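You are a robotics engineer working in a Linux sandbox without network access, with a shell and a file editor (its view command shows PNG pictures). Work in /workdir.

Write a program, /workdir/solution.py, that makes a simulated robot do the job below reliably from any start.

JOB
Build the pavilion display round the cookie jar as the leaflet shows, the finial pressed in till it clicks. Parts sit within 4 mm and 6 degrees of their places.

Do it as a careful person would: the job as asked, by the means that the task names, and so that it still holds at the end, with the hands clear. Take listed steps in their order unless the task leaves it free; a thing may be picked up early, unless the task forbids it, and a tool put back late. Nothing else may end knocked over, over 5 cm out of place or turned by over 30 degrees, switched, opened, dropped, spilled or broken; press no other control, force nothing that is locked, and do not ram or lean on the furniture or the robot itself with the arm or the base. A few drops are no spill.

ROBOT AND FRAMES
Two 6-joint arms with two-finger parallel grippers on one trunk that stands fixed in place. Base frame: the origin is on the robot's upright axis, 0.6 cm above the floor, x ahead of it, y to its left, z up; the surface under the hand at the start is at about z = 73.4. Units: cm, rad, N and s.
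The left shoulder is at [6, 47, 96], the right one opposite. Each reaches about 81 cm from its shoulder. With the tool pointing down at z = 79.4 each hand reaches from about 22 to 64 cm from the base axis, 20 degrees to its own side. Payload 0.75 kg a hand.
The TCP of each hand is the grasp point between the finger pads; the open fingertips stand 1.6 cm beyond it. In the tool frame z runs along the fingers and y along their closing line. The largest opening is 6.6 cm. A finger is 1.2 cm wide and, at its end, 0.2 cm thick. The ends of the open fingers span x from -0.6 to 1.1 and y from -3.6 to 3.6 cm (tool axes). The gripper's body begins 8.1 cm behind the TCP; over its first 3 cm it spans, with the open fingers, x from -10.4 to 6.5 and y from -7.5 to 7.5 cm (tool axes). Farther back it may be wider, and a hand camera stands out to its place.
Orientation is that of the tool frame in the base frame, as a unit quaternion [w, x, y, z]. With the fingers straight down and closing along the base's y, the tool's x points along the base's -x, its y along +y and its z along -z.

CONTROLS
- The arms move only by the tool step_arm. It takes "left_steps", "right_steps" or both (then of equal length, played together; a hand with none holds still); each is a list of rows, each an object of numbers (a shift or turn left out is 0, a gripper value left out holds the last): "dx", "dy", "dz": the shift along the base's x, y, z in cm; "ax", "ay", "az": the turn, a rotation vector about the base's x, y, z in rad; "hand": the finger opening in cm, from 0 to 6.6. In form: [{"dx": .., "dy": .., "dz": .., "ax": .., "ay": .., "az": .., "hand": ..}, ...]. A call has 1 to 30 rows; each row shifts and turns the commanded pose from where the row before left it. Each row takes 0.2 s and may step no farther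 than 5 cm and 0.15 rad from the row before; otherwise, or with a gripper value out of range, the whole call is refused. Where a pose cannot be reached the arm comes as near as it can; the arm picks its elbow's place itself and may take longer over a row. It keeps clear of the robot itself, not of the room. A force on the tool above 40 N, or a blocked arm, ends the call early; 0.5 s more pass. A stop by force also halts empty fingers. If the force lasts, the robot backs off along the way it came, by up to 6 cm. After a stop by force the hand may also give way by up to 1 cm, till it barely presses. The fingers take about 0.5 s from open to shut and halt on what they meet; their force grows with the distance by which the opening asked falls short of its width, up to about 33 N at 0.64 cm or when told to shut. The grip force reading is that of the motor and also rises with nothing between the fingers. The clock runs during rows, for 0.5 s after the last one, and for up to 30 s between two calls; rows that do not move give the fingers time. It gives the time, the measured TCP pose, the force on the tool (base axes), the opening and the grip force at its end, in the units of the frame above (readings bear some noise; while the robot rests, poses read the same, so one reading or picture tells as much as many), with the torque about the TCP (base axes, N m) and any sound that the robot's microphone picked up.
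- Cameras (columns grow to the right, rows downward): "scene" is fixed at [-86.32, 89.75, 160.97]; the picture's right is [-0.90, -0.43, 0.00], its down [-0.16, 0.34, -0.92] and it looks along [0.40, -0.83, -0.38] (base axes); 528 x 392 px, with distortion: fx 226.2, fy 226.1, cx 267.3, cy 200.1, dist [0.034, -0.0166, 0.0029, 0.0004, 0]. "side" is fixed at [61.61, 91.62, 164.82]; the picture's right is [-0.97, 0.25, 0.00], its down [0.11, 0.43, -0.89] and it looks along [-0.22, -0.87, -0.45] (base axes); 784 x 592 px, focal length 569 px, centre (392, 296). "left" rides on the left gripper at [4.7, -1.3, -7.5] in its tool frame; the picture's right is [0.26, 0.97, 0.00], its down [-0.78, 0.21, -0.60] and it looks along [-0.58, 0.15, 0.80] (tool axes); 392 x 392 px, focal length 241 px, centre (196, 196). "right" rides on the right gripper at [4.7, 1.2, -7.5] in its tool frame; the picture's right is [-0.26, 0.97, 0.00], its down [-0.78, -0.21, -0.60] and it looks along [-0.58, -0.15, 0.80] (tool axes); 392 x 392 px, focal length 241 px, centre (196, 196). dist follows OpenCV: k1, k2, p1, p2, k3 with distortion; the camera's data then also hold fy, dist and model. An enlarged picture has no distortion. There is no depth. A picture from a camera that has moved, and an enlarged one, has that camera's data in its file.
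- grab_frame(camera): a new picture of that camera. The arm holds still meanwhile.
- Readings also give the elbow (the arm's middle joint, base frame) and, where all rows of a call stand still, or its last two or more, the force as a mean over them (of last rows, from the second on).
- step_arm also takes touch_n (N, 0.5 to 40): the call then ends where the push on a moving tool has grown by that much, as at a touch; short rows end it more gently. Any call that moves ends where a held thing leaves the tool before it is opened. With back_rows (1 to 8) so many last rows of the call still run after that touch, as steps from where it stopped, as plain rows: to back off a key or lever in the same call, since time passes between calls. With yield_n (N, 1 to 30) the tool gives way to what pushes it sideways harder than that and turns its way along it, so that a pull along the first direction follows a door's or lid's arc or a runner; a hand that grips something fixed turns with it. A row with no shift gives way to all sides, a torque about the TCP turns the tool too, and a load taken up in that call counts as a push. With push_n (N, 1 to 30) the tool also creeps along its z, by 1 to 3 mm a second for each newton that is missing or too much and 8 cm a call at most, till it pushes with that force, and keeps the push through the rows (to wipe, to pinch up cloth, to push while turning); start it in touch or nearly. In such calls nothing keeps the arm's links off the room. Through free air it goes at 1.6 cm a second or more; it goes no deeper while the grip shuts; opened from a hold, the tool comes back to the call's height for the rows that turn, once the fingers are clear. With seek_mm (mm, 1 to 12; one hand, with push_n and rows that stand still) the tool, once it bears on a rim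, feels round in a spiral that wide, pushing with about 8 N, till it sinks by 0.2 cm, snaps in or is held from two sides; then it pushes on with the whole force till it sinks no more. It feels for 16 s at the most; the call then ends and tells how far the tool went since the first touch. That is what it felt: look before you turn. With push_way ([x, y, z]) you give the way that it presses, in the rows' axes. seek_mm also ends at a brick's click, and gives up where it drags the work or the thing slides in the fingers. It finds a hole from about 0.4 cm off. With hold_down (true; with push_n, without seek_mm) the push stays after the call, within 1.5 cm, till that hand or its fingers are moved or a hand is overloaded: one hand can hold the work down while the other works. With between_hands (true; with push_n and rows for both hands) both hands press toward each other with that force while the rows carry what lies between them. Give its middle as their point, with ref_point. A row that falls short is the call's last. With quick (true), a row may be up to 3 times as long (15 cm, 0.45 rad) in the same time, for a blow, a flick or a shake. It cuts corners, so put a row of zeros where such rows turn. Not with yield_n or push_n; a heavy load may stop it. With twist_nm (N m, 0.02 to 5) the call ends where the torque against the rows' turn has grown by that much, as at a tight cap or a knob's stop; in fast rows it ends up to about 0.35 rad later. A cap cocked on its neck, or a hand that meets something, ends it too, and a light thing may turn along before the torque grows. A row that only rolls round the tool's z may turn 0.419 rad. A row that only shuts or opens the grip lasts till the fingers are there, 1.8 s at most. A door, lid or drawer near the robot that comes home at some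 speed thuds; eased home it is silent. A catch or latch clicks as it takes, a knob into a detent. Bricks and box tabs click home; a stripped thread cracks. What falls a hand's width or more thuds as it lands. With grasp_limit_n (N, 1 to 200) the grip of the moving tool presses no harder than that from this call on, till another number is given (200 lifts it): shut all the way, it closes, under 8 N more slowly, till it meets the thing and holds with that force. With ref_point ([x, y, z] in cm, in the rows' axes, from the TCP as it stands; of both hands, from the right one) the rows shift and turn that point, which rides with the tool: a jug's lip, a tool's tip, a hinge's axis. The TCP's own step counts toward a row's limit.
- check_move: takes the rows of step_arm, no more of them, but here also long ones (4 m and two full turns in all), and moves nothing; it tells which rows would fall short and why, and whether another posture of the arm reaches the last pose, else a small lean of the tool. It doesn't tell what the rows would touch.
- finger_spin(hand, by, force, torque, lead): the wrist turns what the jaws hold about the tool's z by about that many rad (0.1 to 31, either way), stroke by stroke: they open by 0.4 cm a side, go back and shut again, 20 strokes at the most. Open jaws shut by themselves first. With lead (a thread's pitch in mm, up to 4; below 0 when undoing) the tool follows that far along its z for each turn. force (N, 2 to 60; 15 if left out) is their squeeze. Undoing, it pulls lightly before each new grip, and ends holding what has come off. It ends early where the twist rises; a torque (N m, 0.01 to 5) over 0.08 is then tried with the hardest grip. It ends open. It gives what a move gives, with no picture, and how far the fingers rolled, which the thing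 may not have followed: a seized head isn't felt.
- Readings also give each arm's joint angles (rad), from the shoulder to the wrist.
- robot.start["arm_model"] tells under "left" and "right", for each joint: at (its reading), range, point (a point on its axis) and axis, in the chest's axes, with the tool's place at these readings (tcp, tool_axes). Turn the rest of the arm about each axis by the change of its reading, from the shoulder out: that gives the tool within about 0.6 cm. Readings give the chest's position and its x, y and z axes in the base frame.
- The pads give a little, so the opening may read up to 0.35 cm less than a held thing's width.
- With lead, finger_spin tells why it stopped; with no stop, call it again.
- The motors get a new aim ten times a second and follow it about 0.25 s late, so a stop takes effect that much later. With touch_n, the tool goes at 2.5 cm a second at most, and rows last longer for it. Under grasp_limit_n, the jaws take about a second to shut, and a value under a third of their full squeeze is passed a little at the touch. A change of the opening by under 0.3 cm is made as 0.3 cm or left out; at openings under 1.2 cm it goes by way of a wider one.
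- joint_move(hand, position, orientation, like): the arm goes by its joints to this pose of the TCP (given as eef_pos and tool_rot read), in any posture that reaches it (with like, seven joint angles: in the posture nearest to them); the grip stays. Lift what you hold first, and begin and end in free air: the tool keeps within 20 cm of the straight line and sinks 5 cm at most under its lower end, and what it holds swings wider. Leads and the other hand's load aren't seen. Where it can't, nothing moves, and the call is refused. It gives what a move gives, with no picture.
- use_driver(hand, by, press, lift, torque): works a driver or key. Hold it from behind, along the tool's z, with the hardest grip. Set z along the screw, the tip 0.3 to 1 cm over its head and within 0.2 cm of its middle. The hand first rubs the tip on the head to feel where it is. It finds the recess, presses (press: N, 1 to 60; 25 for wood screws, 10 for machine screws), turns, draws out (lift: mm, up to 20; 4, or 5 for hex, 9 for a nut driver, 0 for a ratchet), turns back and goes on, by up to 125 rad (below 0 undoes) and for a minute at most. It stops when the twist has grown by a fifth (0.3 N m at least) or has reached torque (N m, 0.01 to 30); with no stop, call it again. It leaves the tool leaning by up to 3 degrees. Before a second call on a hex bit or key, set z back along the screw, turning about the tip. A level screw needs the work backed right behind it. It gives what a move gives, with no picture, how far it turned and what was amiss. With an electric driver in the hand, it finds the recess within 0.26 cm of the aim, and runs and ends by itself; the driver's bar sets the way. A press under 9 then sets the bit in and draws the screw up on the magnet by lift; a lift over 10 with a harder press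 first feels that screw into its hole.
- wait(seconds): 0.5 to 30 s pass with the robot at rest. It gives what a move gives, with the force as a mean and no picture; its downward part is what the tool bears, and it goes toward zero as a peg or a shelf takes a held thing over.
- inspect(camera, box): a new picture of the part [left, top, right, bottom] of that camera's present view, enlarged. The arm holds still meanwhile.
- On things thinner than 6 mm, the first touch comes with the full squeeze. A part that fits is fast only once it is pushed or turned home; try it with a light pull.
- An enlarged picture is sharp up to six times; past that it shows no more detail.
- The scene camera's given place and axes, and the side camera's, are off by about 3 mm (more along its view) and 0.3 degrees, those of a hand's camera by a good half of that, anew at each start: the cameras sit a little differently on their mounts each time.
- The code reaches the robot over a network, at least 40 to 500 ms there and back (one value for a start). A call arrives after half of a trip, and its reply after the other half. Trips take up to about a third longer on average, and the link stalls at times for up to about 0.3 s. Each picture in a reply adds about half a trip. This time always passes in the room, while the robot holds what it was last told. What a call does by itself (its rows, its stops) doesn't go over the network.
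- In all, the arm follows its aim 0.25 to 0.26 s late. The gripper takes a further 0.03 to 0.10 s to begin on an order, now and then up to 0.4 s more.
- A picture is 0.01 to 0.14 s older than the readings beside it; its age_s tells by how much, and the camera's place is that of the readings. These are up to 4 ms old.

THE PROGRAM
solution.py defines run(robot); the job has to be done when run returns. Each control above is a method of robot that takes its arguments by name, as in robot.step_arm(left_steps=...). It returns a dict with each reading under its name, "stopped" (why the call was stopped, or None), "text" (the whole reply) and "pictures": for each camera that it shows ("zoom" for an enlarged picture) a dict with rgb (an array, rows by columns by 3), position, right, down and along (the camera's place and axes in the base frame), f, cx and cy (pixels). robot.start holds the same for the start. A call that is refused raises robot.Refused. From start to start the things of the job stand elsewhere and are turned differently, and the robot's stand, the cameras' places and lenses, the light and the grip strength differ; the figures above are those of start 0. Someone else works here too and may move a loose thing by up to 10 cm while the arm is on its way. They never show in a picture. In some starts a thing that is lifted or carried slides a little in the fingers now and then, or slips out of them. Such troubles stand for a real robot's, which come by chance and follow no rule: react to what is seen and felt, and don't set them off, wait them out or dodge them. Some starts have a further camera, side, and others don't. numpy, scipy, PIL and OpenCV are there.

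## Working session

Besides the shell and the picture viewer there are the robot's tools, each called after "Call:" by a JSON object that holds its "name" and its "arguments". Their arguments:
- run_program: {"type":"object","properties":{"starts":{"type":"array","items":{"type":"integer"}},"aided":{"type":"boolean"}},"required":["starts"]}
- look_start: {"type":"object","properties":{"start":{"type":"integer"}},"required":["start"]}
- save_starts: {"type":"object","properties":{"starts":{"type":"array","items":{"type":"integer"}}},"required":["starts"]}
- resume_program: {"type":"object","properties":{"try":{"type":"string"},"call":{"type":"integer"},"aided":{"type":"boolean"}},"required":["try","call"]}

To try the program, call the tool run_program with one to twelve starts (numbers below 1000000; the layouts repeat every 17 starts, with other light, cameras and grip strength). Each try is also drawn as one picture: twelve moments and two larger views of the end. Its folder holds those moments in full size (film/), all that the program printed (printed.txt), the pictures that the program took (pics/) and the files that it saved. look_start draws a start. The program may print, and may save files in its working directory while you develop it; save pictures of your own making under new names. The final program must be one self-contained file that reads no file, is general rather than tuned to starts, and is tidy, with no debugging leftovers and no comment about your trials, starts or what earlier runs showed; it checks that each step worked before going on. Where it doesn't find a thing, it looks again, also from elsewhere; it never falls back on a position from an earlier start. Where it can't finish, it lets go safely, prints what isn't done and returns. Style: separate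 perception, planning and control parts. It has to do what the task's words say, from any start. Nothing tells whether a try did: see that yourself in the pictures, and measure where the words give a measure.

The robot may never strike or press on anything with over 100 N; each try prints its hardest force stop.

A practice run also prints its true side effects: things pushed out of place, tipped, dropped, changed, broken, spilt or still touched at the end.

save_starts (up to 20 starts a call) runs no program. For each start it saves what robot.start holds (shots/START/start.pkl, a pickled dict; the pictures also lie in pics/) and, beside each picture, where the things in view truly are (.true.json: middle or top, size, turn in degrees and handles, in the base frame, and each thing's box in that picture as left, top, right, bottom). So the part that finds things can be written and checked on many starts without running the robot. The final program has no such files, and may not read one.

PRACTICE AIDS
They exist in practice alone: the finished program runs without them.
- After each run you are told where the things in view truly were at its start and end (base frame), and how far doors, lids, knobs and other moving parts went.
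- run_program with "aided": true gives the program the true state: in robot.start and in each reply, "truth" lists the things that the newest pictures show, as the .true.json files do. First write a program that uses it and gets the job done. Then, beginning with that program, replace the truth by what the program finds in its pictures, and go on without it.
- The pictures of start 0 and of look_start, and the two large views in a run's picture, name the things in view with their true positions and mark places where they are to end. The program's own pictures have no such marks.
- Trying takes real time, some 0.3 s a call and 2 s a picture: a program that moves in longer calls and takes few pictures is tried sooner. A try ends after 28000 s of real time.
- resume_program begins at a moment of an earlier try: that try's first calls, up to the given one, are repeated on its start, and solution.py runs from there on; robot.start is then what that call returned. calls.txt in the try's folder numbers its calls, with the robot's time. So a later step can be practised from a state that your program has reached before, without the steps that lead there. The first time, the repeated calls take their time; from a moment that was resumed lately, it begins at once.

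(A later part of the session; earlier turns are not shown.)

View /tmp/m.png

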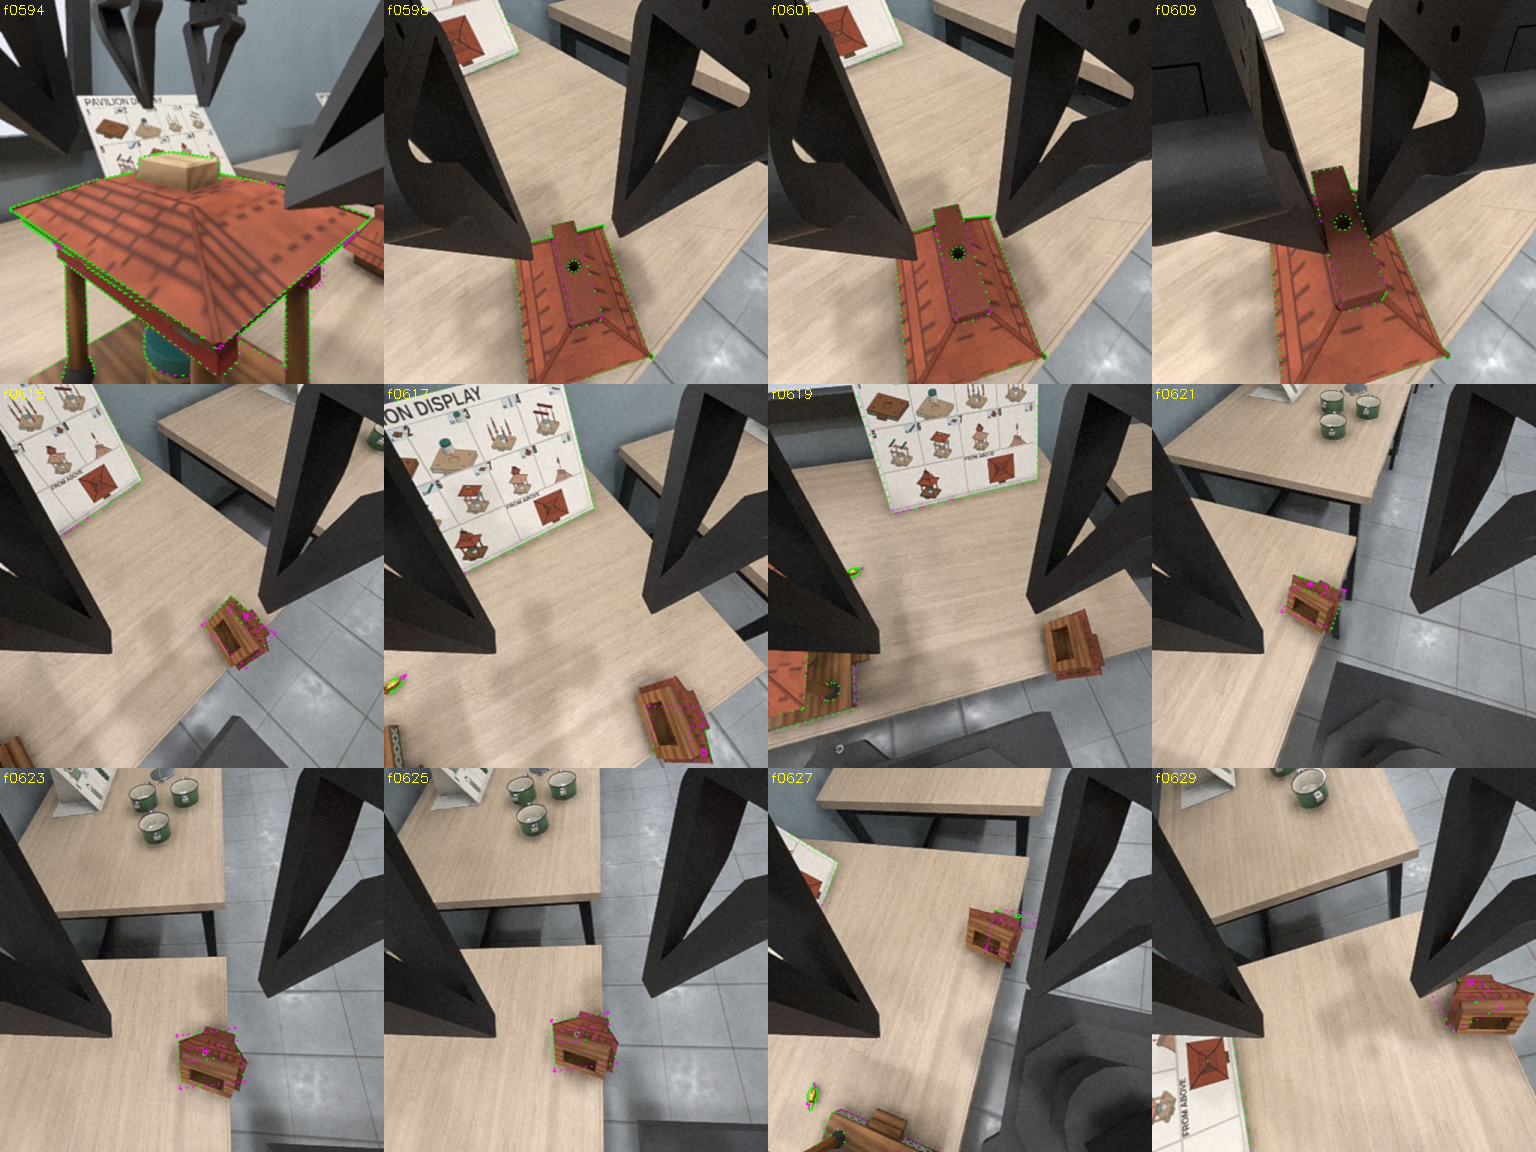

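```bash
cd /workdir; cat src/55_moves.py; cat dev/psim.py | head -70
```

```text
# =============================================================================
# Planning: which hand takes which part how, and where it puts it
# =============================================================================

# grasp: the tool in the part's frame. width: of the part there. place: where the part goes, in the
# frame of base. cost: of this move and of all that must follow it.
Move = namedtuple("Move", "cost hand part grasp width opening base place")
# The shut fingertips bear on a part and draw it along by shift. tools: the tool's poses, in the part's frame.
Stroke = namedtuple("Stroke", "hand part tools shift")

RELAY_COST, OPENING_SPARE, HOVER = 3.0, 2.2, 3.0


def standoff(kind):
    """How far back along the tool the fingers are well clear of a part."""
    return 9.5 if kind is POST else 5.0


def grasps(kind, T, grips=None):
    """Poses of the tool in the frame of a part that lies at T, with their widths, costs and roughness.

    Round a low part the tool may also be canted a little, to keep the gripper's body off what stands beside it.
    """
    up, found = T[2, :3], []
    floor = (kind.corners @ up).min() + 0.27
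    for rank, grip in enumerate(grips or kind.grips):
        cants = (0, -0.15, 0.15) if grip.point @ up < floor + 1 and not grip.rough else (0,)
        for line, lean, cant in itertools.product(grip.lines, 0.15 * np.arange(-9, 10), cants):
            if abs(line @ up) < 0.4 and abs(lean) <= grip.lean:
                y = rot(cant * np.cross(line, up)) @ line
                z = rot(y * lean) @ unit((up @ y) * y - up)
                tip = grip.point + grip.depth * z
                tip -= z * beyond(floor + 0.5 * abs(np.sin(lean)) + 2 * abs(cant), tip @ up) / np.cos(lean)
                found.append((pose(tip, np.c_[np.cross(y, z), y, z]) @ pose(-FINGERTIP), grip.width,
                              0.8 * (rank > 0) + 12 * abs(cant), grip.rough or cant != 0))
    return [np.array(column) for column in zip(*found)]


def tool_costs(hand, tools):
    lean = angle_between(tools[..., :3, 2], -UP)
    return np.where(lean < 1.65, strain(hand, backward(hand.shoulder, tools)) + 1.2 * lean ** 2, np.inf)


def whim_costs(whim, count):
    """Costs by which a whim above zero varies the choice of grasp, for when the usual one has failed."""
    return min(whim, 3) * np.random.default_rng(whim).random(count)


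def crowding(room, hand, kind, place, grasp, width):
    """The cost of the gripper's nearness to things while it is round a part at a place, and as it leaves."""
    tool, opening = place @ grasp, min(width + OPENING_SPARE, WIDEST)
    q = backward(hand.shoulder, np.array([tool, withdrawn(tool, 2.5), withdrawn(tool, standoff(kind)),
                                          shifted(tool, (kind.lead + HOVER) * UP)]))
    if np.isinf(strain(hand, q)).any():
        return np.inf
    rising = straight(hand, q[2], 12 * UP)[::3]
    at, near, *away = (arm_bodies(hand.shoulder, joints, opening) for joints in [*q[:2], *rising])
    if Room(room.level, [(kind, place)]).gap(at) < 0.15:
        return np.inf
    gap = room.gap_to_things(at + near, 1.2)
    if gap > 0.25:
        gap = room.gap_to_things(sum(away, []), gap + 0.4) - 0.4
    return 3 * (1.2 - gap) ** 2 if gap > 0.25 else np.inf


def present(world, part):
    """The scene round a part, each thing as (shape, pose), as it is now."""
    return world.things([part])


def foreseen(world, part):
    """The scene round a part as it will be when the leaflet comes to that part."""
    earlier = list(itertools.takewhile(lambda kind: kind is not part.kind, STEPS))
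    built = [(kind, world.plinth.world @ seat) for kind in earlier for seat in STEPS[kind]]
    return built + world.things([part] + [other for other in world.parts if other.kind in earlier])


def footprints(world, things):
    """A search tree of the points, seen from above, that are covered by things or are off the table."""
    return cKDTree(np.vstack([apply(T, shape.skin) for shape, T in things] + [world.brink])[:, :2])


def free_places(world, part, things):
    """Poses on the table, among the things, where a part could lie as it lies now; and their costs."""
    kind = part.kind
    lying_now = kind.resting(part.world, world.level)
    lying_now = shifted(lying_now, -apply(lying_now, kind.middle) * (1, 1, 0))
    taken, tries = footprints(world, things), grid(np.arange(24, 66, 3), np.arange(-66, 40, 3), [0], around(16))
    tries = tries[taken.query(tries[:, :2])[0] > 2.5]
    places = pose(tries[:, :3], rot_z(tries[:, 3])) @ lying_now
    outline = (places[:, None] @ pose(np.vstack([some(kind.corners, 16), some(kind.skin, 16)])))[..., :2, 3]
    space = taken.query(outline, distance_upper_bound=4)[0].min(1)
    return places[space > 1.8], 0.4 * beyond(4, space[space > 1.8])


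class Journey:
    """The cheapest way to bring a part to one of some goals, setting it down up to twice on the way.

    Its table holds a cost for each scene, hand, place and grasp. Places that look alike share a station.
    The last leg is made in the last scene, the others in the first.
    Crowding is slow to work out, so it is added only for entries that the cheapest way uses.
    """

    START, GOAL = 0, 1

    def __init__(self, world, part, base, goals, scenes, whim=0):
        self.world, self.part, kind = world, part, part.kind
        scenes = [scene(world, part) for scene in scenes]
        self.rooms = [Room(world.level, things) for things in scenes]
        self.grasps, self.widths, extra, rough = grasps(kind, part.world)
        extra = extra + whim_costs(whim, len(extra))
        alike = kind.turns[part.world[2, :3] @ kind.turns[:, :3, :3] @ part.world[2, :3] > 0.98]
        stations = [(None, part.world @ alike, 0), (base, goals, 0)]
        stations += [(rack, rack.world @ seat @ kind.turns, 1)
                     for rack, seat in world.empty_seats(kind) if rack is world.holder]
        if part.parent is world.table:
            stations += [(world.table, [T], cost) for T, cost in zip(*free_places(world, part, sum(scenes, [])))]
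        self.bases, places, costs = zip(*stations)
        self.places = np.concatenate(places)
        self.station = np.repeat(np.arange(len(places)), [len(p) for p in places])
        table = np.array([tool_costs(hand, self.places[:, None] @ self.grasps) for hand in world.hands])
        table += np.array(costs)[self.station, None] + np.where(self.station == self.GOAL, 1.5, 0.5)[:, None] * extra
        table[:, np.outer([isinstance(self.bases[station], Part) for station in self.station], rough)] = np.inf
        self.table = np.array([table] * len(scenes), np.float32)

    def first_move(self):
        checked = set()
        for _ in range(4000):
            cost, entries = self._cheapest()
            if np.isinf(cost):
                break
            if checked.issuperset(entries):
                return self._move(cost, *entries[:2])
            for scene, hand, place, grasp in set(entries) - checked:
                self.table[scene, hand, place, grasp] += crowding(
                    self.rooms[scene], self.world.hands[hand], self.part.kind,
                    self.places[place], self.grasps[grasp], self.widths[grasp])
            checked.update(entries)
        return None

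    def _cheapest(self):
        """The least cost, and the table's entries for each picking up and setting down."""
        firsts = np.flatnonzero(np.diff(self.station, prepend=-1))
        onward, legs, costs = np.where(self.station == self.GOAL, 0, np.inf).astype(np.float32), [], []
        for scene in (len(self.rooms) - 1, 0, 0):
            setting = self.table[scene] + onward[:, None]
            picking = self.table[scene] + setting.min(1, keepdims=True)
            least = np.minimum.reduceat(picking.min((0, 2)), firsts)
            onward = np.where(self.station > self.GOAL, RELAY_COST + least[self.station], np.inf)
            legs.append((scene, picking, setting))
            costs.append(least[self.START])
        station, entries = self.START, []
        for scene, picking, setting in legs[np.argmin(costs)::-1]:
            here = picking[:, self.station == station]
            hand, place, grasp = np.unravel_index(np.argmin(here), here.shape)
            end = np.argmin(setting[hand, :, grasp])
            entries += [(scene, hand, firsts[station] + place, grasp), (scene, hand, end, grasp)]
            station = self.station[end]
        return min(costs), entries

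    def _move(self, cost, picking, setting):
        (_, hand, start, grasp), end = picking, setting[2]
        turn, base = inverse(self.part.world) @ self.places[start], self.bases[self.station[end]]
        return Move(cost, self.world.hands[hand], self.part, turn @ self.grasps[grasp], self.widths[grasp],
                    min(self.widths[grasp] + OPENING_SPARE, WIDEST),
                    base, inverse(base.world) @ self.places[end] @ inverse(turn))


def move_toward(world, part, seat, whim, scenes):
    """The first move of the best way to bring a part to a seat on the plinth, or None."""
    return Journey(world, part, world.plinth, world.plinth.world @ seat @ part.kind.turns, scenes, whim).first_move()


def allot(world, kind, whim, scene):
    """Pairs the loose parts of a kind with its empty seats, the farthest first: (part, seat, first move or None)."""
    parts, seats = loose(world, kind), [seat for seat in far_first(world, STEPS[kind]) if not filled(world, seat)]
    moves = [[move_toward(world, part, seat, whim, [scene]) for part in parts] for seat in seats]
    costs = np.reshape([[move.cost if move else 50 for move in row] for row in moves], (len(seats), len(parts)))
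    urgency = 0.3 ** np.arange(len(seats))[:, None]
    return [(parts[j], seats[i], moves[i][j]) for i, j in zip(*linear_sum_assignment(urgency * costs))]


def next_action(world, kind, whim):
    """A move or a stroke toward seating a part of this kind, or None."""
    pairs = allot(world, kind, whim, present)
    return first(move for _, _, move in pairs) or first(fetching_stroke(world, part) for part, _, _ in pairs)


def staging_action(world, whim):
    """A move or a stroke for a part that the pavilion would shut off from the hands; or None."""
    for kind in list(STEPS)[2:]:
        for part, seat, late in allot(world, kind, whim, foreseen):
            early = move_toward(world, part, seat, whim, [present, foreseen])
            if early and early.base is world.table and (late is None or early.cost < late.cost - 1.5):
                return early
            stroke = None if early or late else fetching_stroke(world, part)
            if stroke:
                return stroke
    return None


def pressing_move(world, part, whim):
    """A move that brings the fingers astride the seated finial, with a level edge to bear on it; or None."""
    held = (ALL_ROUND[:, None] @ grasps(part.kind, part.world, [STRADDLE])[0]).reshape(-1, 4, 4)
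    tools, room = part.world @ held, Room(world.level, present(world, part))
    slope = angle_between(-tools[:, None, 2, :3], FINGER_EDGES).min(1)
    extra = np.where(slope < 0.25, 10 * slope ** 2, np.inf) + whim_costs(whim, len(held))
    moves = [Move(cost, hand, part, grasp, STRADDLE.width, STRADDLE.width + OPENING_SPARE, part.parent, part.seat)
             for hand in world.hands for cost, grasp in zip(tool_costs(hand, tools) + extra, held)]
    best = cheapest([move.cost for move in moves],
                    lambda k: crowding(room, moves[k].hand, part.kind, part.world, moves[k].grasp, STRADDLE.width), 100)
    return None if best is None else moves[best]


def best_stroke(world, part, options):
    """The best stroke among options, each (hand, where the fingertips bear, shift, cost); or None."""
    strokes, costs, progress = [], [], np.linspace(0, 1, 8)
    for hand, tip, shift, cost in options:
        for lean, righting, askew in grid((0.3, 0.5, 0.7, 0.8, 0.9), (0, 0.2), (-0.5, -0.25, 0, 0.25, 0.5)):
            turns = rot_z(heading(tip - hand.shoulder) + askew) @ rot_y(np.pi - lean + righting * progress)
            tools = pose(tip + np.outer(progress, shift), turns) @ pose(-FINGERTIP - 0.5 * X)
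            strokes.append(Stroke(hand, part, inverse(part.world) @ tools, shift))
            costs.append(cost + tool_costs(hand, tools).max() + righting + abs(askew))
    room = Room(world.level, world.things([part]))

    def surcharge(k):
        shoulder = strokes[k].hand.shoulder
        gap = min(room.gap(arm_bodies(shoulder, q, 0)) for q in backward(shoulder, part.world @ strokes[k].tools))
        return 3 * beyond(1, gap) if gap > 0.4 else np.inf

    best = cheapest(costs, surcharge, 150)
    return None if best is None else strokes[best]


def pushed(part, point, shift):
    """The poses that a part slides through as one of its points is pushed along the table."""
    poses, step = [part.world], shift / 8
    for _ in range(8):
        lever = poses[-1][:3, :3] @ point
        turn = np.cross(lever, step) * UP / (part.kind.radius ** 2 / 4 + lever @ lever)
        poses.append(twisted(poses[-1], np.r_[step - np.cross(turn, lever), turn]))
    return poses[1:]


def fetching_stroke(world, part):
    """A stroke on a beam's side that leaves it where a hand takes it more easily; or None."""
    if part.kind not in BEAMS:
        return None
    others, held, options = footprints(world, present(world, part)), grasps(part.kind, part.world)[0], []

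    def remoteness(T):
        return min(min(tool_costs(hand, T @ held).min(), 5) + 0.3 * beyond(norm((T[:3, 3] - hand.shoulder)[:2]), 55)
                   for hand in world.hands)

    def space(T):
        return others.query(apply(T, some(part.kind.skin, 60))[:, :2])[0]

    for share, side, slant, length in grid((-0.7, 0, 0.7), (-1, 1), (-0.4, 0, 0.4), (3, 5, 8)):
        point, normal = share * part.kind.high[0] * X, side * np.cross(UP, part.world[:3, 0])
        shift = length * rot_z(slant) @ normal
        way = pushed(part, point, shift)
        if min(space(T).min() for T in way) > min(0.8, space(part.world).min() - 0.1):
            cost = 2 * remoteness(way[-1]) + 2 * beyond(4, space(way[-1])).mean()
            options += [(hand, apply(part.world, point) - 1.4 * normal + 0.5 * UP, shift, cost) for hand in world.hands]
    return best_stroke(world, part, options)


def site_costs(world, sites):
    """For poses of the plinth, the cost of reaching the most awkward of its seats."""
    worst = np.zeros(len(sites))
    for kind, seats in STEPS.items():
        held, _, extra, rough = grasps(kind, kind.rests[0] if kind is FINIAL else pose())
        held, extra = held[~rough], extra[~rough]
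        for seat in seats:
            tools = sites[:, None, None] @ seat @ kind.turns[:, None] @ held
            tools = np.array([tools, shifted(tools, (kind.lead + HOVER) * UP)])
            costs = [tool_costs(hand, tools).max(0) + extra for hand in world.hands]
            worst = np.maximum(worst, np.min(costs, (0, 2, 3)))
    return worst


def better_site(world):
    """A shift that brings the plinth's seats within easy reach, and the things in its way."""
    plinth, easy, bearable = world.plinth, 1.3, 4.0
    if site_costs(world, plinth.world[None])[0] < bearable:
        return np.zeros(3), []
    shifts = grid(np.arange(-18, 1, 2), np.arange(-18, 19, 2), [0])
    costs = 2 * beyond(site_costs(world, shifted(plinth.world, shifts)), easy) + 0.12 * norm(shifts)

    def in_the_way(shift):
        swept = sweep(plinth, shift)
        return [part for part in world.riders(world.table) if part is not plinth and swept.gap(part.skin, 1) < 0.8]

    best = cheapest(costs, lambda k: sum(2 if part.kind.grips else np.inf for part in in_the_way(shifts[k])), 200)
    return (np.zeros(3), []) if best is None or not shifts[best].any() else (shifts[best], in_the_way(shifts[best]))


def sweep(part, shift):
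    corners = apply(part.world, part.kind.corners)
    return Shape([Solid(np.vstack([corners, corners + shift]))], spacing=3)


def plinth_stroke(world, shift):
    """A stroke from within the plinth's recess."""
    tip = apply(world.plinth.world, 2.2 * UP) + 0.8 * unit(shift)
    return best_stroke(world, world.plinth, [(hand, tip, shift, 0) for hand in world.hands])


def clearing_move(world, part, shift):
    """A move that takes a part out of the way of the plinth's shift."""
    swept, (places, _) = sweep(world.plinth, shift), free_places(world, part, world.things([part]))
    goals = [T for T in places if swept.gap(apply(T, some(part.kind.skin, 60)), 6) > 5]
    return Journey(world, part, world.table, np.array(goals), [present]).first_move() if goals else None


from lib import *
from contextlib import suppress
def fillworld(w,s,rng=None):
    th=things(s);w.table.local=pose(true_pose([t for t in th if 'plinth' in t['name']][0])[2,3]*UP)
    for h in w.hands:
        if rng: h.offsets=rng.normal(0,1,6)*np.radians([1,.7,.7,3,1.5,2.5])
        w.move(h,PARKED-h.offsets)
    for t in th:
        k=kind_of(t)
        if k is POST: continue
        p=[p for p in w.of_kind(k) if not p.known][0];w.put_on_table(p,k.resting(true_pose(t),w.level),0,0)
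    lf=w.of_kind(LEAFLET)[0]
    if not lf.known:
        P=np.vstack([p.skin for p in w.parts if p.known]);x=P[np.abs(P[:,1]+45)<23,0].max()
        w.put_on_table(lf,pose([x+11.5,-45,w.level],rot_z(-np.pi/2)),0,0)
    for p in w.riders(None):
        for s2 in list(range(s%17,62,17))+[170000+s%17]:
            t2=things(s2);c=[t for t in t2 if kind_of(t) is p.kind];pl=[t for t in t2 if 'plinth' in t['name']]
            for t in c if pl else []:
                T=p.kind.resting(w.plinth.world@inverse(true_pose(pl[0]))@true_pose(t),w.level)
                if not p.known and all(norm(T[:3,3]-q.world[:3,3])>4 for q in w.of_kind(p.kind) if q.known): w.put_on_table(p,T,0,0)
    b,m=pickle.load(open('brinks.pkl','rb'))[s%17];w.brink=b+(w.plinth.middle-m)
import lib;lib.brink=lambda w,p:w.brink
o=[]
def go(a,q):
    if not in_range(a.hand,q,1): raise Setback('range'+str(np.round(q-a.hand.offsets,2)))
    a.world.move(a.hand,q-a.hand.offsets)
def follow(a,path,pace=1,**k):
    go(a,path[-1])
    if k:
        st=S[-1];p=st.part;p.parent=a.world.table;p.local=shifted(inverse(p.parent.world)@p.local,-st.shift);c=apply(st.tools[0],FINGERTIP)*[1,0,0]*(p.kind is not PLINTH)
        for j in range(20):
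            r=p.world[:3,:3]@c;d=st.shift/20;rho=p.kind.high[0]**2/4;om=np.cross(r,d)/(rho+r@r)*UP;p.local=twisted(p.local,np.r_[d-np.cross(om,r),om])
def glide(a,T,*x,**k): go(a,a.hand.posture(T));return 0
def grip(a,w): a.hand.opening=w or (S[-1].width if isinstance(S[-1],Move) else 0)
Arm.press=lambda a,d:False
def ph(h,m): h.approach(m);h.back_off(m);h.arms[m.hand].clicked=True;o.append(f"PRESS:{m.hand.name[0]}{m.cost:.0f}({ln(m.part.world@m.grasp):.2f})")
Handler.press_home=ph
Arm.follow=follow;Arm.glide=glide;Arm.settle=glide;Arm.grip=grip;Arm.relax=lambda a:0;Arm.anchor=lambda a:setattr(a,'adrift',False)
Vision.shoot=Vision.zoom=lambda *a:1;Vision.review=Vision.watch=lambda v,*a:set(v.world.parts);Vision.track=lambda *a:True
Handler.wake=Handler.survey=Handler.search=lambda *a:0
S=[];_p=Builder.perform
def ln(T): return angle_between(T[:3,2],-UP)
def perform(b,m):
    S.append(m);k=m.part.kind
    if len(S)>6 and all(x.part is m.part for x in S[-7:]): b.setbacks=6;raise Setback('loop')
    if isinstance(m,Move): o.append(f"{k.name[:2]}:{m.hand.name[0]}{m.cost:.0f}({ln(m.part.world@m.grasp):.1f}"+(f">{ln(m.base.world@m.place@m.grasp):.1f}" if k is FINIAL else '')+f"){'' if m.base is b.world.plinth else '*'}")
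    else: o.append(f"DRAW-{k.name[:2]}:{m.hand.name[0]}{m.shift[:2].round()}")
    _p(b,m)
Builder.perform=perform
def sb(s,*a): Exception.__init__(s,*a);x='<'+a[0].upper()+'>';x in o[-3:] or o.append(x)
Setback.__init__=sb
_w=Handler.post_watcher
def pw(h,m):
    r=_w(h,m)
    if not r: o.append('NOWATCH')
    elif norm(r.camera.world[:3,3]-destination(h.world,m)[:3,3])>50: o.append('far')
    return r
Handler.post_watcher=pw
_k=Handler.park
Handler.park=lambda h,x:_k(h,x) or o.append('NOPARK')
def plot(B,name):
    w=B.world;im=np.full((330,560,3),255,np.uint8);P=lambda p:np.c_[230-p[:,1]*3.8,380-p[:,0]*3.8].astype(np.int32)
    for p in w.parts:
        if p.known: cv2.polylines(im,[cv2.convexHull(P(p.skin))],True,{LONG_BEAM:(0,0,255),SHORT_BEAM:(160,160,0),FINIAL:(0,160,255)}.get(p.kind,(90,90,90)),1+(p.parent is w.table and bool(p.kind.grips)))
    for h in w.hands:
        for r in(60,70): cv2.circle(im,tuple(P(h.shoulder[None])[0].tolist()),int(r*3.8),(255,200,200))
    g=grid(np.arange(15,100,2),np.arange(-85,60,2))
    for p in P(w.brink): cv2.circle(im,tuple(p.tolist()),0,(0,200,0))
    cv2.putText(im,str(name),(5,20),0,.7,0);cv2.imwrite(f'/tmp/p{name}.png',im)
```

```bash
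cd /workdir; ls; ls dev src; wc -l src/*; cat src/25_parts.py
```

```text
dev
old
pics
runs
shots
solution.py
src
start0
dev:
G.json
brinks.pkl
build.py
cal.py
cal2.py
calf.py
e1.py
ed.py
kin.py
kin2.py
layouts.py
lib.py
log.py
mont.py
o1.txt
pall.sh
plot.py
pshapes.py
psim.py
reg.py
res.py
res_finial.pkl
res_holder.pkl
res_jar.pkl
res_long beam.pkl
res_plinth.pkl
res_short beam.pkl
res_steep roof.pkl
res_wide roof.pkl
rp.py
rs.py
s1.py
s2.py
seg.sh
skim.sh
stands.py
sv.py
sv2.py
sv3.py
syn.py
t1.py
t10.py
t11.py
t12.py
t13.py
t14.py
t15.py
t16.py
t17.py
t18.py
t19.py
t2.py
t20.py
t21.py
t22.py
t23.py
t24.py
t3.py
t30.py
t31.py
t32.py
t33.py
t34.py
t4.py
t5.py
t6.py
t7.py
t8.py
t9.py
unused.py
var.sh
x1.py
x2.py
x3.py
x4.py
x5.py
xbase.py
y1.py
y2.py

src:
10_math.py
20_solids.py
25_parts.py
27_kinematics.py
30_fit.py
35_world.py
40_vision.py
50_space.py
55_moves.py
57_seats.py
60_control.py
65_handling.py
70_job.py
   132 src/10_math.py
   220 src/20_solids.py
   151 src/25_parts.py
    54 src/27_kinematics.py
   207 src/30_fit.py
   207 src/35_world.py
   267 src/40_vision.py
   134 src/50_space.py
   315 src/55_moves.py
   120 src/57_seats.py
   164 src/60_control.py
   308 src/65_handling.py
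   123 src/70_job.py
  2402 total
# =============================================================================
# Models: the kit and the robot
# =============================================================================

# A place to hold a part by: a point, the closing lines through it, the width there, how far the
# fingertips go past the point, and the greatest lean of the tool from the upright. A rough grip may
# turn the part in the fingers, so it serves only to lay the part down elsewhere.
Grip = namedtuple("Grip", "point lines width depth lean rough", defaults=[False])

HALF_TURNS = pose(R=rot_z(around(2)))
ALL_ROUND = pose(R=rot_z(around(24)))
PIN_PLACES = grid((-7, 7), (-5, 5), [0])


class Kind(Shape):
    """A kind of thing on the table, and how it is handled.

    rests: the ways it can lie on the table. turns: the turns that leave it as it was.
    mates: its points that enter the seat. lead: how far it goes in.
    play: how far off the mates may be as it starts in.
    """

    def __init__(self, name, solids, holes=(), rests=(np.eye(4),), turns=(np.eye(4),),
                 grips=(), mates=((0, 0, 0),), lead=0.0, play=0.0, spacing=0.6):
        super().__init__(solids, holes, spacing)
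        self.name, self.grips, self.lead, self.play = name, grips, lead, play
        self.rests, self.turns, self.mates = np.array(rests), np.array(turns), np.array(mates, float)
        self.round = turns is ALL_ROUND

    def nearest_copy(self, T, like):
        """Of the poses that look the same as T, the one that is turned least from like."""
        if self.round:
            return pose(T[:3, 3], swing(like[:3, 2], T[:3, 2]) @ like[:3, :3])
        return max(T @ self.turns, key=lambda copy: np.trace(like[:3, :3].T @ copy[:3, :3]))

    def resting(self, T, level):
        """The pose that a part comes to rest in when it is let go on the table at about T."""
        copy, rest = max(itertools.product(T @ self.turns, self.rests),
                         key=lambda pair: pair[0][2, :3] @ pair[1][2, :3])
        M = copy[:3, :3] @ rest[:3, :3].T
        rest = pose(level * UP, rot_z(np.arctan2(M[1, 0] - M[0, 1], M[0, 0] + M[1, 1]))) @ rest
        return shifted(rest, (apply(T, self.middle) - apply(rest, self.middle)) * (1, 1, 0))


def beam(name, colour, half_span, lead):
    return Kind(name, [Block(loft((-0.78, half_span + 1.48, 0.78), (0.78, half_span + 1.48, 0.78)), colour)],
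                [Hole((x, 0, 0.78 * side), 0.4, 0.09, side) for x, side in grid((-half_span, half_span), (-1, 1))],
                rests=pose(0.8 * UP, rot_x([0, np.pi / 2])),
                turns=np.concatenate([HALF_TURNS, HALF_TURNS @ pose(R=rot_x(np.pi))]),
                grips=[Grip((x, 0, 0), (Y, -Y, UP, -UP), 1.6, 1.2, 1.0) for x in (0, 3 - half_span, half_span - 3)],
                mates=grid((-half_span, half_span), [0], [0]), lead=lead, play=0.12)


def lying(height, slope=0.0):
    return pose(height * UP, rot_y(np.pi / 2 + slope))


PLINTH = Kind("plinth",
              [Block(loft((0.24, 9.98, 7.975), (2.8, 9.98, 7.975)), "wood"),
               Solid(loft((0, 3.1, 10.4), (1.1, 3.1, 10.4), (1.9, 3.1, 9.2)))],
              [Hole(p + 2.8 * UP, 0.61, 0.08) for p in PIN_PLACES], turns=HALF_TURNS)
HOLDER = Kind("post holder", [Block(loft((0, 11.5, 2.96), (2.4, 11.5, 2.96)), "pale")],
              [Hole((9, 0, 2.4), 0.35, 0.08)])
LEAFLET = Kind("leaflet",
               [Block(np.vstack([grid((-21, 21), (-9.6, -9.3), [0.1]), grid((-21, 21), (5.8, 6.1), [26.4])]), "paper"),
                Solid(np.vstack([grid((-21, 21), (-9.2, 9.7), [0]), grid((-21, 21), [6], [26])]))],
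               spacing=1.2)
JAR = Kind("cookie jar",
           [Turned([(0, 2.6), (4.62, 2.6)]), Turned([(4.62, 2.75), (5.57, 2.75), (5.7, 2.67)], "teal")],
           rests=(np.eye(4), lying(2.6, -0.03)), turns=ALL_ROUND,
           grips=[Grip((0, 0, 5.1), (Y, -Y), 5.5, 1.5, 0.9)], lead=0.8, play=0.1)
POST = Kind("post",
            [Turned([(-1.6, 0.4), (-1.4, 0.54), (0, 0.54)], "wood"),
             Turned([(0, 1.27), (0.39, 1.27), (1.38, 0.97)], "dark"),
             Turned([(1.38, 0.81), (10, 0.81)], "wood"),
             Turned([(10, 0.345), (13.6, 0.345), (13.9, 0.18)], "pale")],
            rests=[lying(1.32, 0.052)], turns=ALL_ROUND,
            grips=[Grip((0, 0, 8.3), (Y, -Y), 1.6, 1.3, 1.3)], mates=[(0, 0, -1.6)], lead=1.6, play=0.1)
LONG_BEAM = beam("long beam", "red", 7, 3.9)
SHORT_BEAM = beam("short beam", "teal", 5, 2.3)
BEAMS = (LONG_BEAM, SHORT_BEAM)
WIDE_ROOF = Kind("wide roof",
                 [Block(loft((0, 10, 8), (0.97, 10, 8)), "wood"),
                  Hip(loft((0.97, 10.6, 8.6), (3.55, 5, 3.97))),
                  Block(loft((3.53, 2.58, 1.79), (5.14, 2.58, 1.79), (5.35, 2.36, 1.57)), "pale"),
                  *ribs((1.06, 10.6, 8.6), (3.46, 5, 3.97), 0.15)],
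                 [Hole(p, 0.42, 0.1, -1) for p in PIN_PLACES], turns=HALF_TURNS,
                 grips=[Grip((0, 0, 4.65), (Y, -Y), 3.6, 0.7, 0.8), Grip((0, 0, 4.65), (X, -X), 5.2, 0.7, 0.8)],
                 mates=PIN_PLACES, lead=0.7, play=0.13)
STEEP_ROOF = Kind("steep roof",
                  [Block(loft((0, 4.09, 3.09), (2.12, 4.09, 3.09)), "wood"),
                   Hip(loft((2.12, 5.1, 4.125), (7.5, 2.53, 0.77))),
                   Block(loft((7.5, 2.72, 0.725), (9.1, 2.72, 0.725)), "ridge"),
                   *ribs((2.26, 5.1, 4.125), (7.47, 2.53, 0.77), 0.155)],
                  [Hole((0, 0, 9.1), 0.305, 0.08)], turns=HALF_TURNS,
                  grips=[Grip((0, 0, 8.5), (Y, -Y), 1.5, 0.7, 0.8)],
                  mates=loft((0, 2.6, 1.8)), lead=1.8, play=0.12)
FINIAL = Kind("finial",
              [Turned([(-1, 0.18), (-0.85, 0.275), (0, 0.275)], "gold"),
               Turned([(0, 0.69), (0.3, 0.69), (0.5, 0.48)], "gold"),
               Turned([(0.5, 0.48), (0.9, 0.79), (1.9, 0.79), (2.6, 0.28)], "gold"),
               Turned([(2.6, 0.28), (3.4, 0.07)], "gold")],
              rests=[lying(0.8)], turns=ALL_ROUND,
              grips=[Grip((0, 0, 1.4), (Y, -Y), 1.6, 0.6, 1.1),
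                     Grip((0, 0, 1.4), rot_x(grid((-0.45, 0.45), around(2)).sum(1)) @ Y, 1.8, 0.6, 0.9, rough=True),
                     *(Grip((0, y, 1.2), (UP, -UP), 4.4, 0.6, 0.9, rough=True) for y in (-0.2, 0.2))],
              mates=[(0, 0, -1)], lead=1.0, play=0.07, spacing=0.3)
# Fingers that straddle the finial's spike, a little above its shoulder.
STRADDLE = Grip((0, 0, 3.7), (Y, -Y), 0.8, 1.1, 1.5)

KIT = (PLINTH, LEAFLET, WIDE_ROOF, STEEP_ROOF, HOLDER, POST, POST, POST, POST,
       LONG_BEAM, LONG_BEAM, SHORT_BEAM, SHORT_BEAM, JAR, FINIAL)
# Kinds whose outline does not tell which way round they lie.
TOLD_BY_HOLES = (HOLDER, *BEAMS)
HOLDER_SEATS = pose(grid((-9, -4.5, 0, 4.5), [0], [2.4]))
# The leaflet's steps in their order: a kind of part, and its seats in the plinth's frame.
STEPS = {JAR: pose([(0, 0, 2.0)]),
         POST: pose(PIN_PLACES + 2.8 * UP),
         LONG_BEAM: pose(grid([0], (-5, 5), [13.6])),
         SHORT_BEAM: pose(grid((-7, 7), [0], [15.2]), rot_z(np.pi / 2)),
         WIDE_ROOF: pose([(0, 0, 16.0)]),
         STEEP_ROOF: pose([(0, 0, 19.6)]),
         FINIAL: pose([(0, 0, 28.7)])}

# The kind of part whose pin, tenon or hole takes each kind.
BEARERS = {LONG_BEAM: POST, SHORT_BEAM: POST, WIDE_ROOF: POST, STEEP_ROOF: WIDE_ROOF, FINIAL: STEEP_ROOF}

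WIDEST = 6.6
FINGERTIP = np.array([0.3, 0, 1.6])
# The outward normals of a finger's end and of its two narrow sides.
FINGER_EDGES = np.array([(0, 0, 1), (-5.2, 0, 1.8), (5.2, 0, 1.1)])


def finger(side, opening=0.0):
    """The solids of one finger, in the tool's frame."""
    blade = np.vstack([grid((-0.17, 0.8), (0, 0.22), [1.6]), grid((-1.97, 1.9), (0.48, 2.32), [-3.6])])
    root = np.vstack([grid((-2.07, 2.0), (0.38, 2.42), [-3.5]), grid((-2.1, 2.9), (0.3, 2.8), (-4.6, -8))])
    blade, root = ((corners + opening / 2 * Y) * (1, side, 1) for corners in (blade, root))
    return [Block(blade, "dark"), Solid(root)]


FINGERS = {side: Shape(finger(side), spacing=1.5) for side in (-1, 1)}
LENS = Shape([Solid(grid((3, 6.8), (-3, 3), (-11, -6.8)))], spacing=1.5)
GRIPPER = Shape([Solid(grid((-4, 4), (-7.8, 7.8), (-12, -7.9))),
                 Solid(grid((-10.8, 0), (-3, 3), (-15, -7.9))),
                 Solid(grid((-3.8, 3.8), (-3.5, 3.5), (-23, -12)))], spacing=1.5)
LINK = Shape([Solid(grid((-3.2, 3.2), (-4, 4), (-3, 32)))], spacing=2)
# The front of the deck that the arms stand on, from midway between the shoulders.
DECK = Shape([Solid(grid((6, 13), (-66, 66), (-18, -12.2)))], spacing=1.5)
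```

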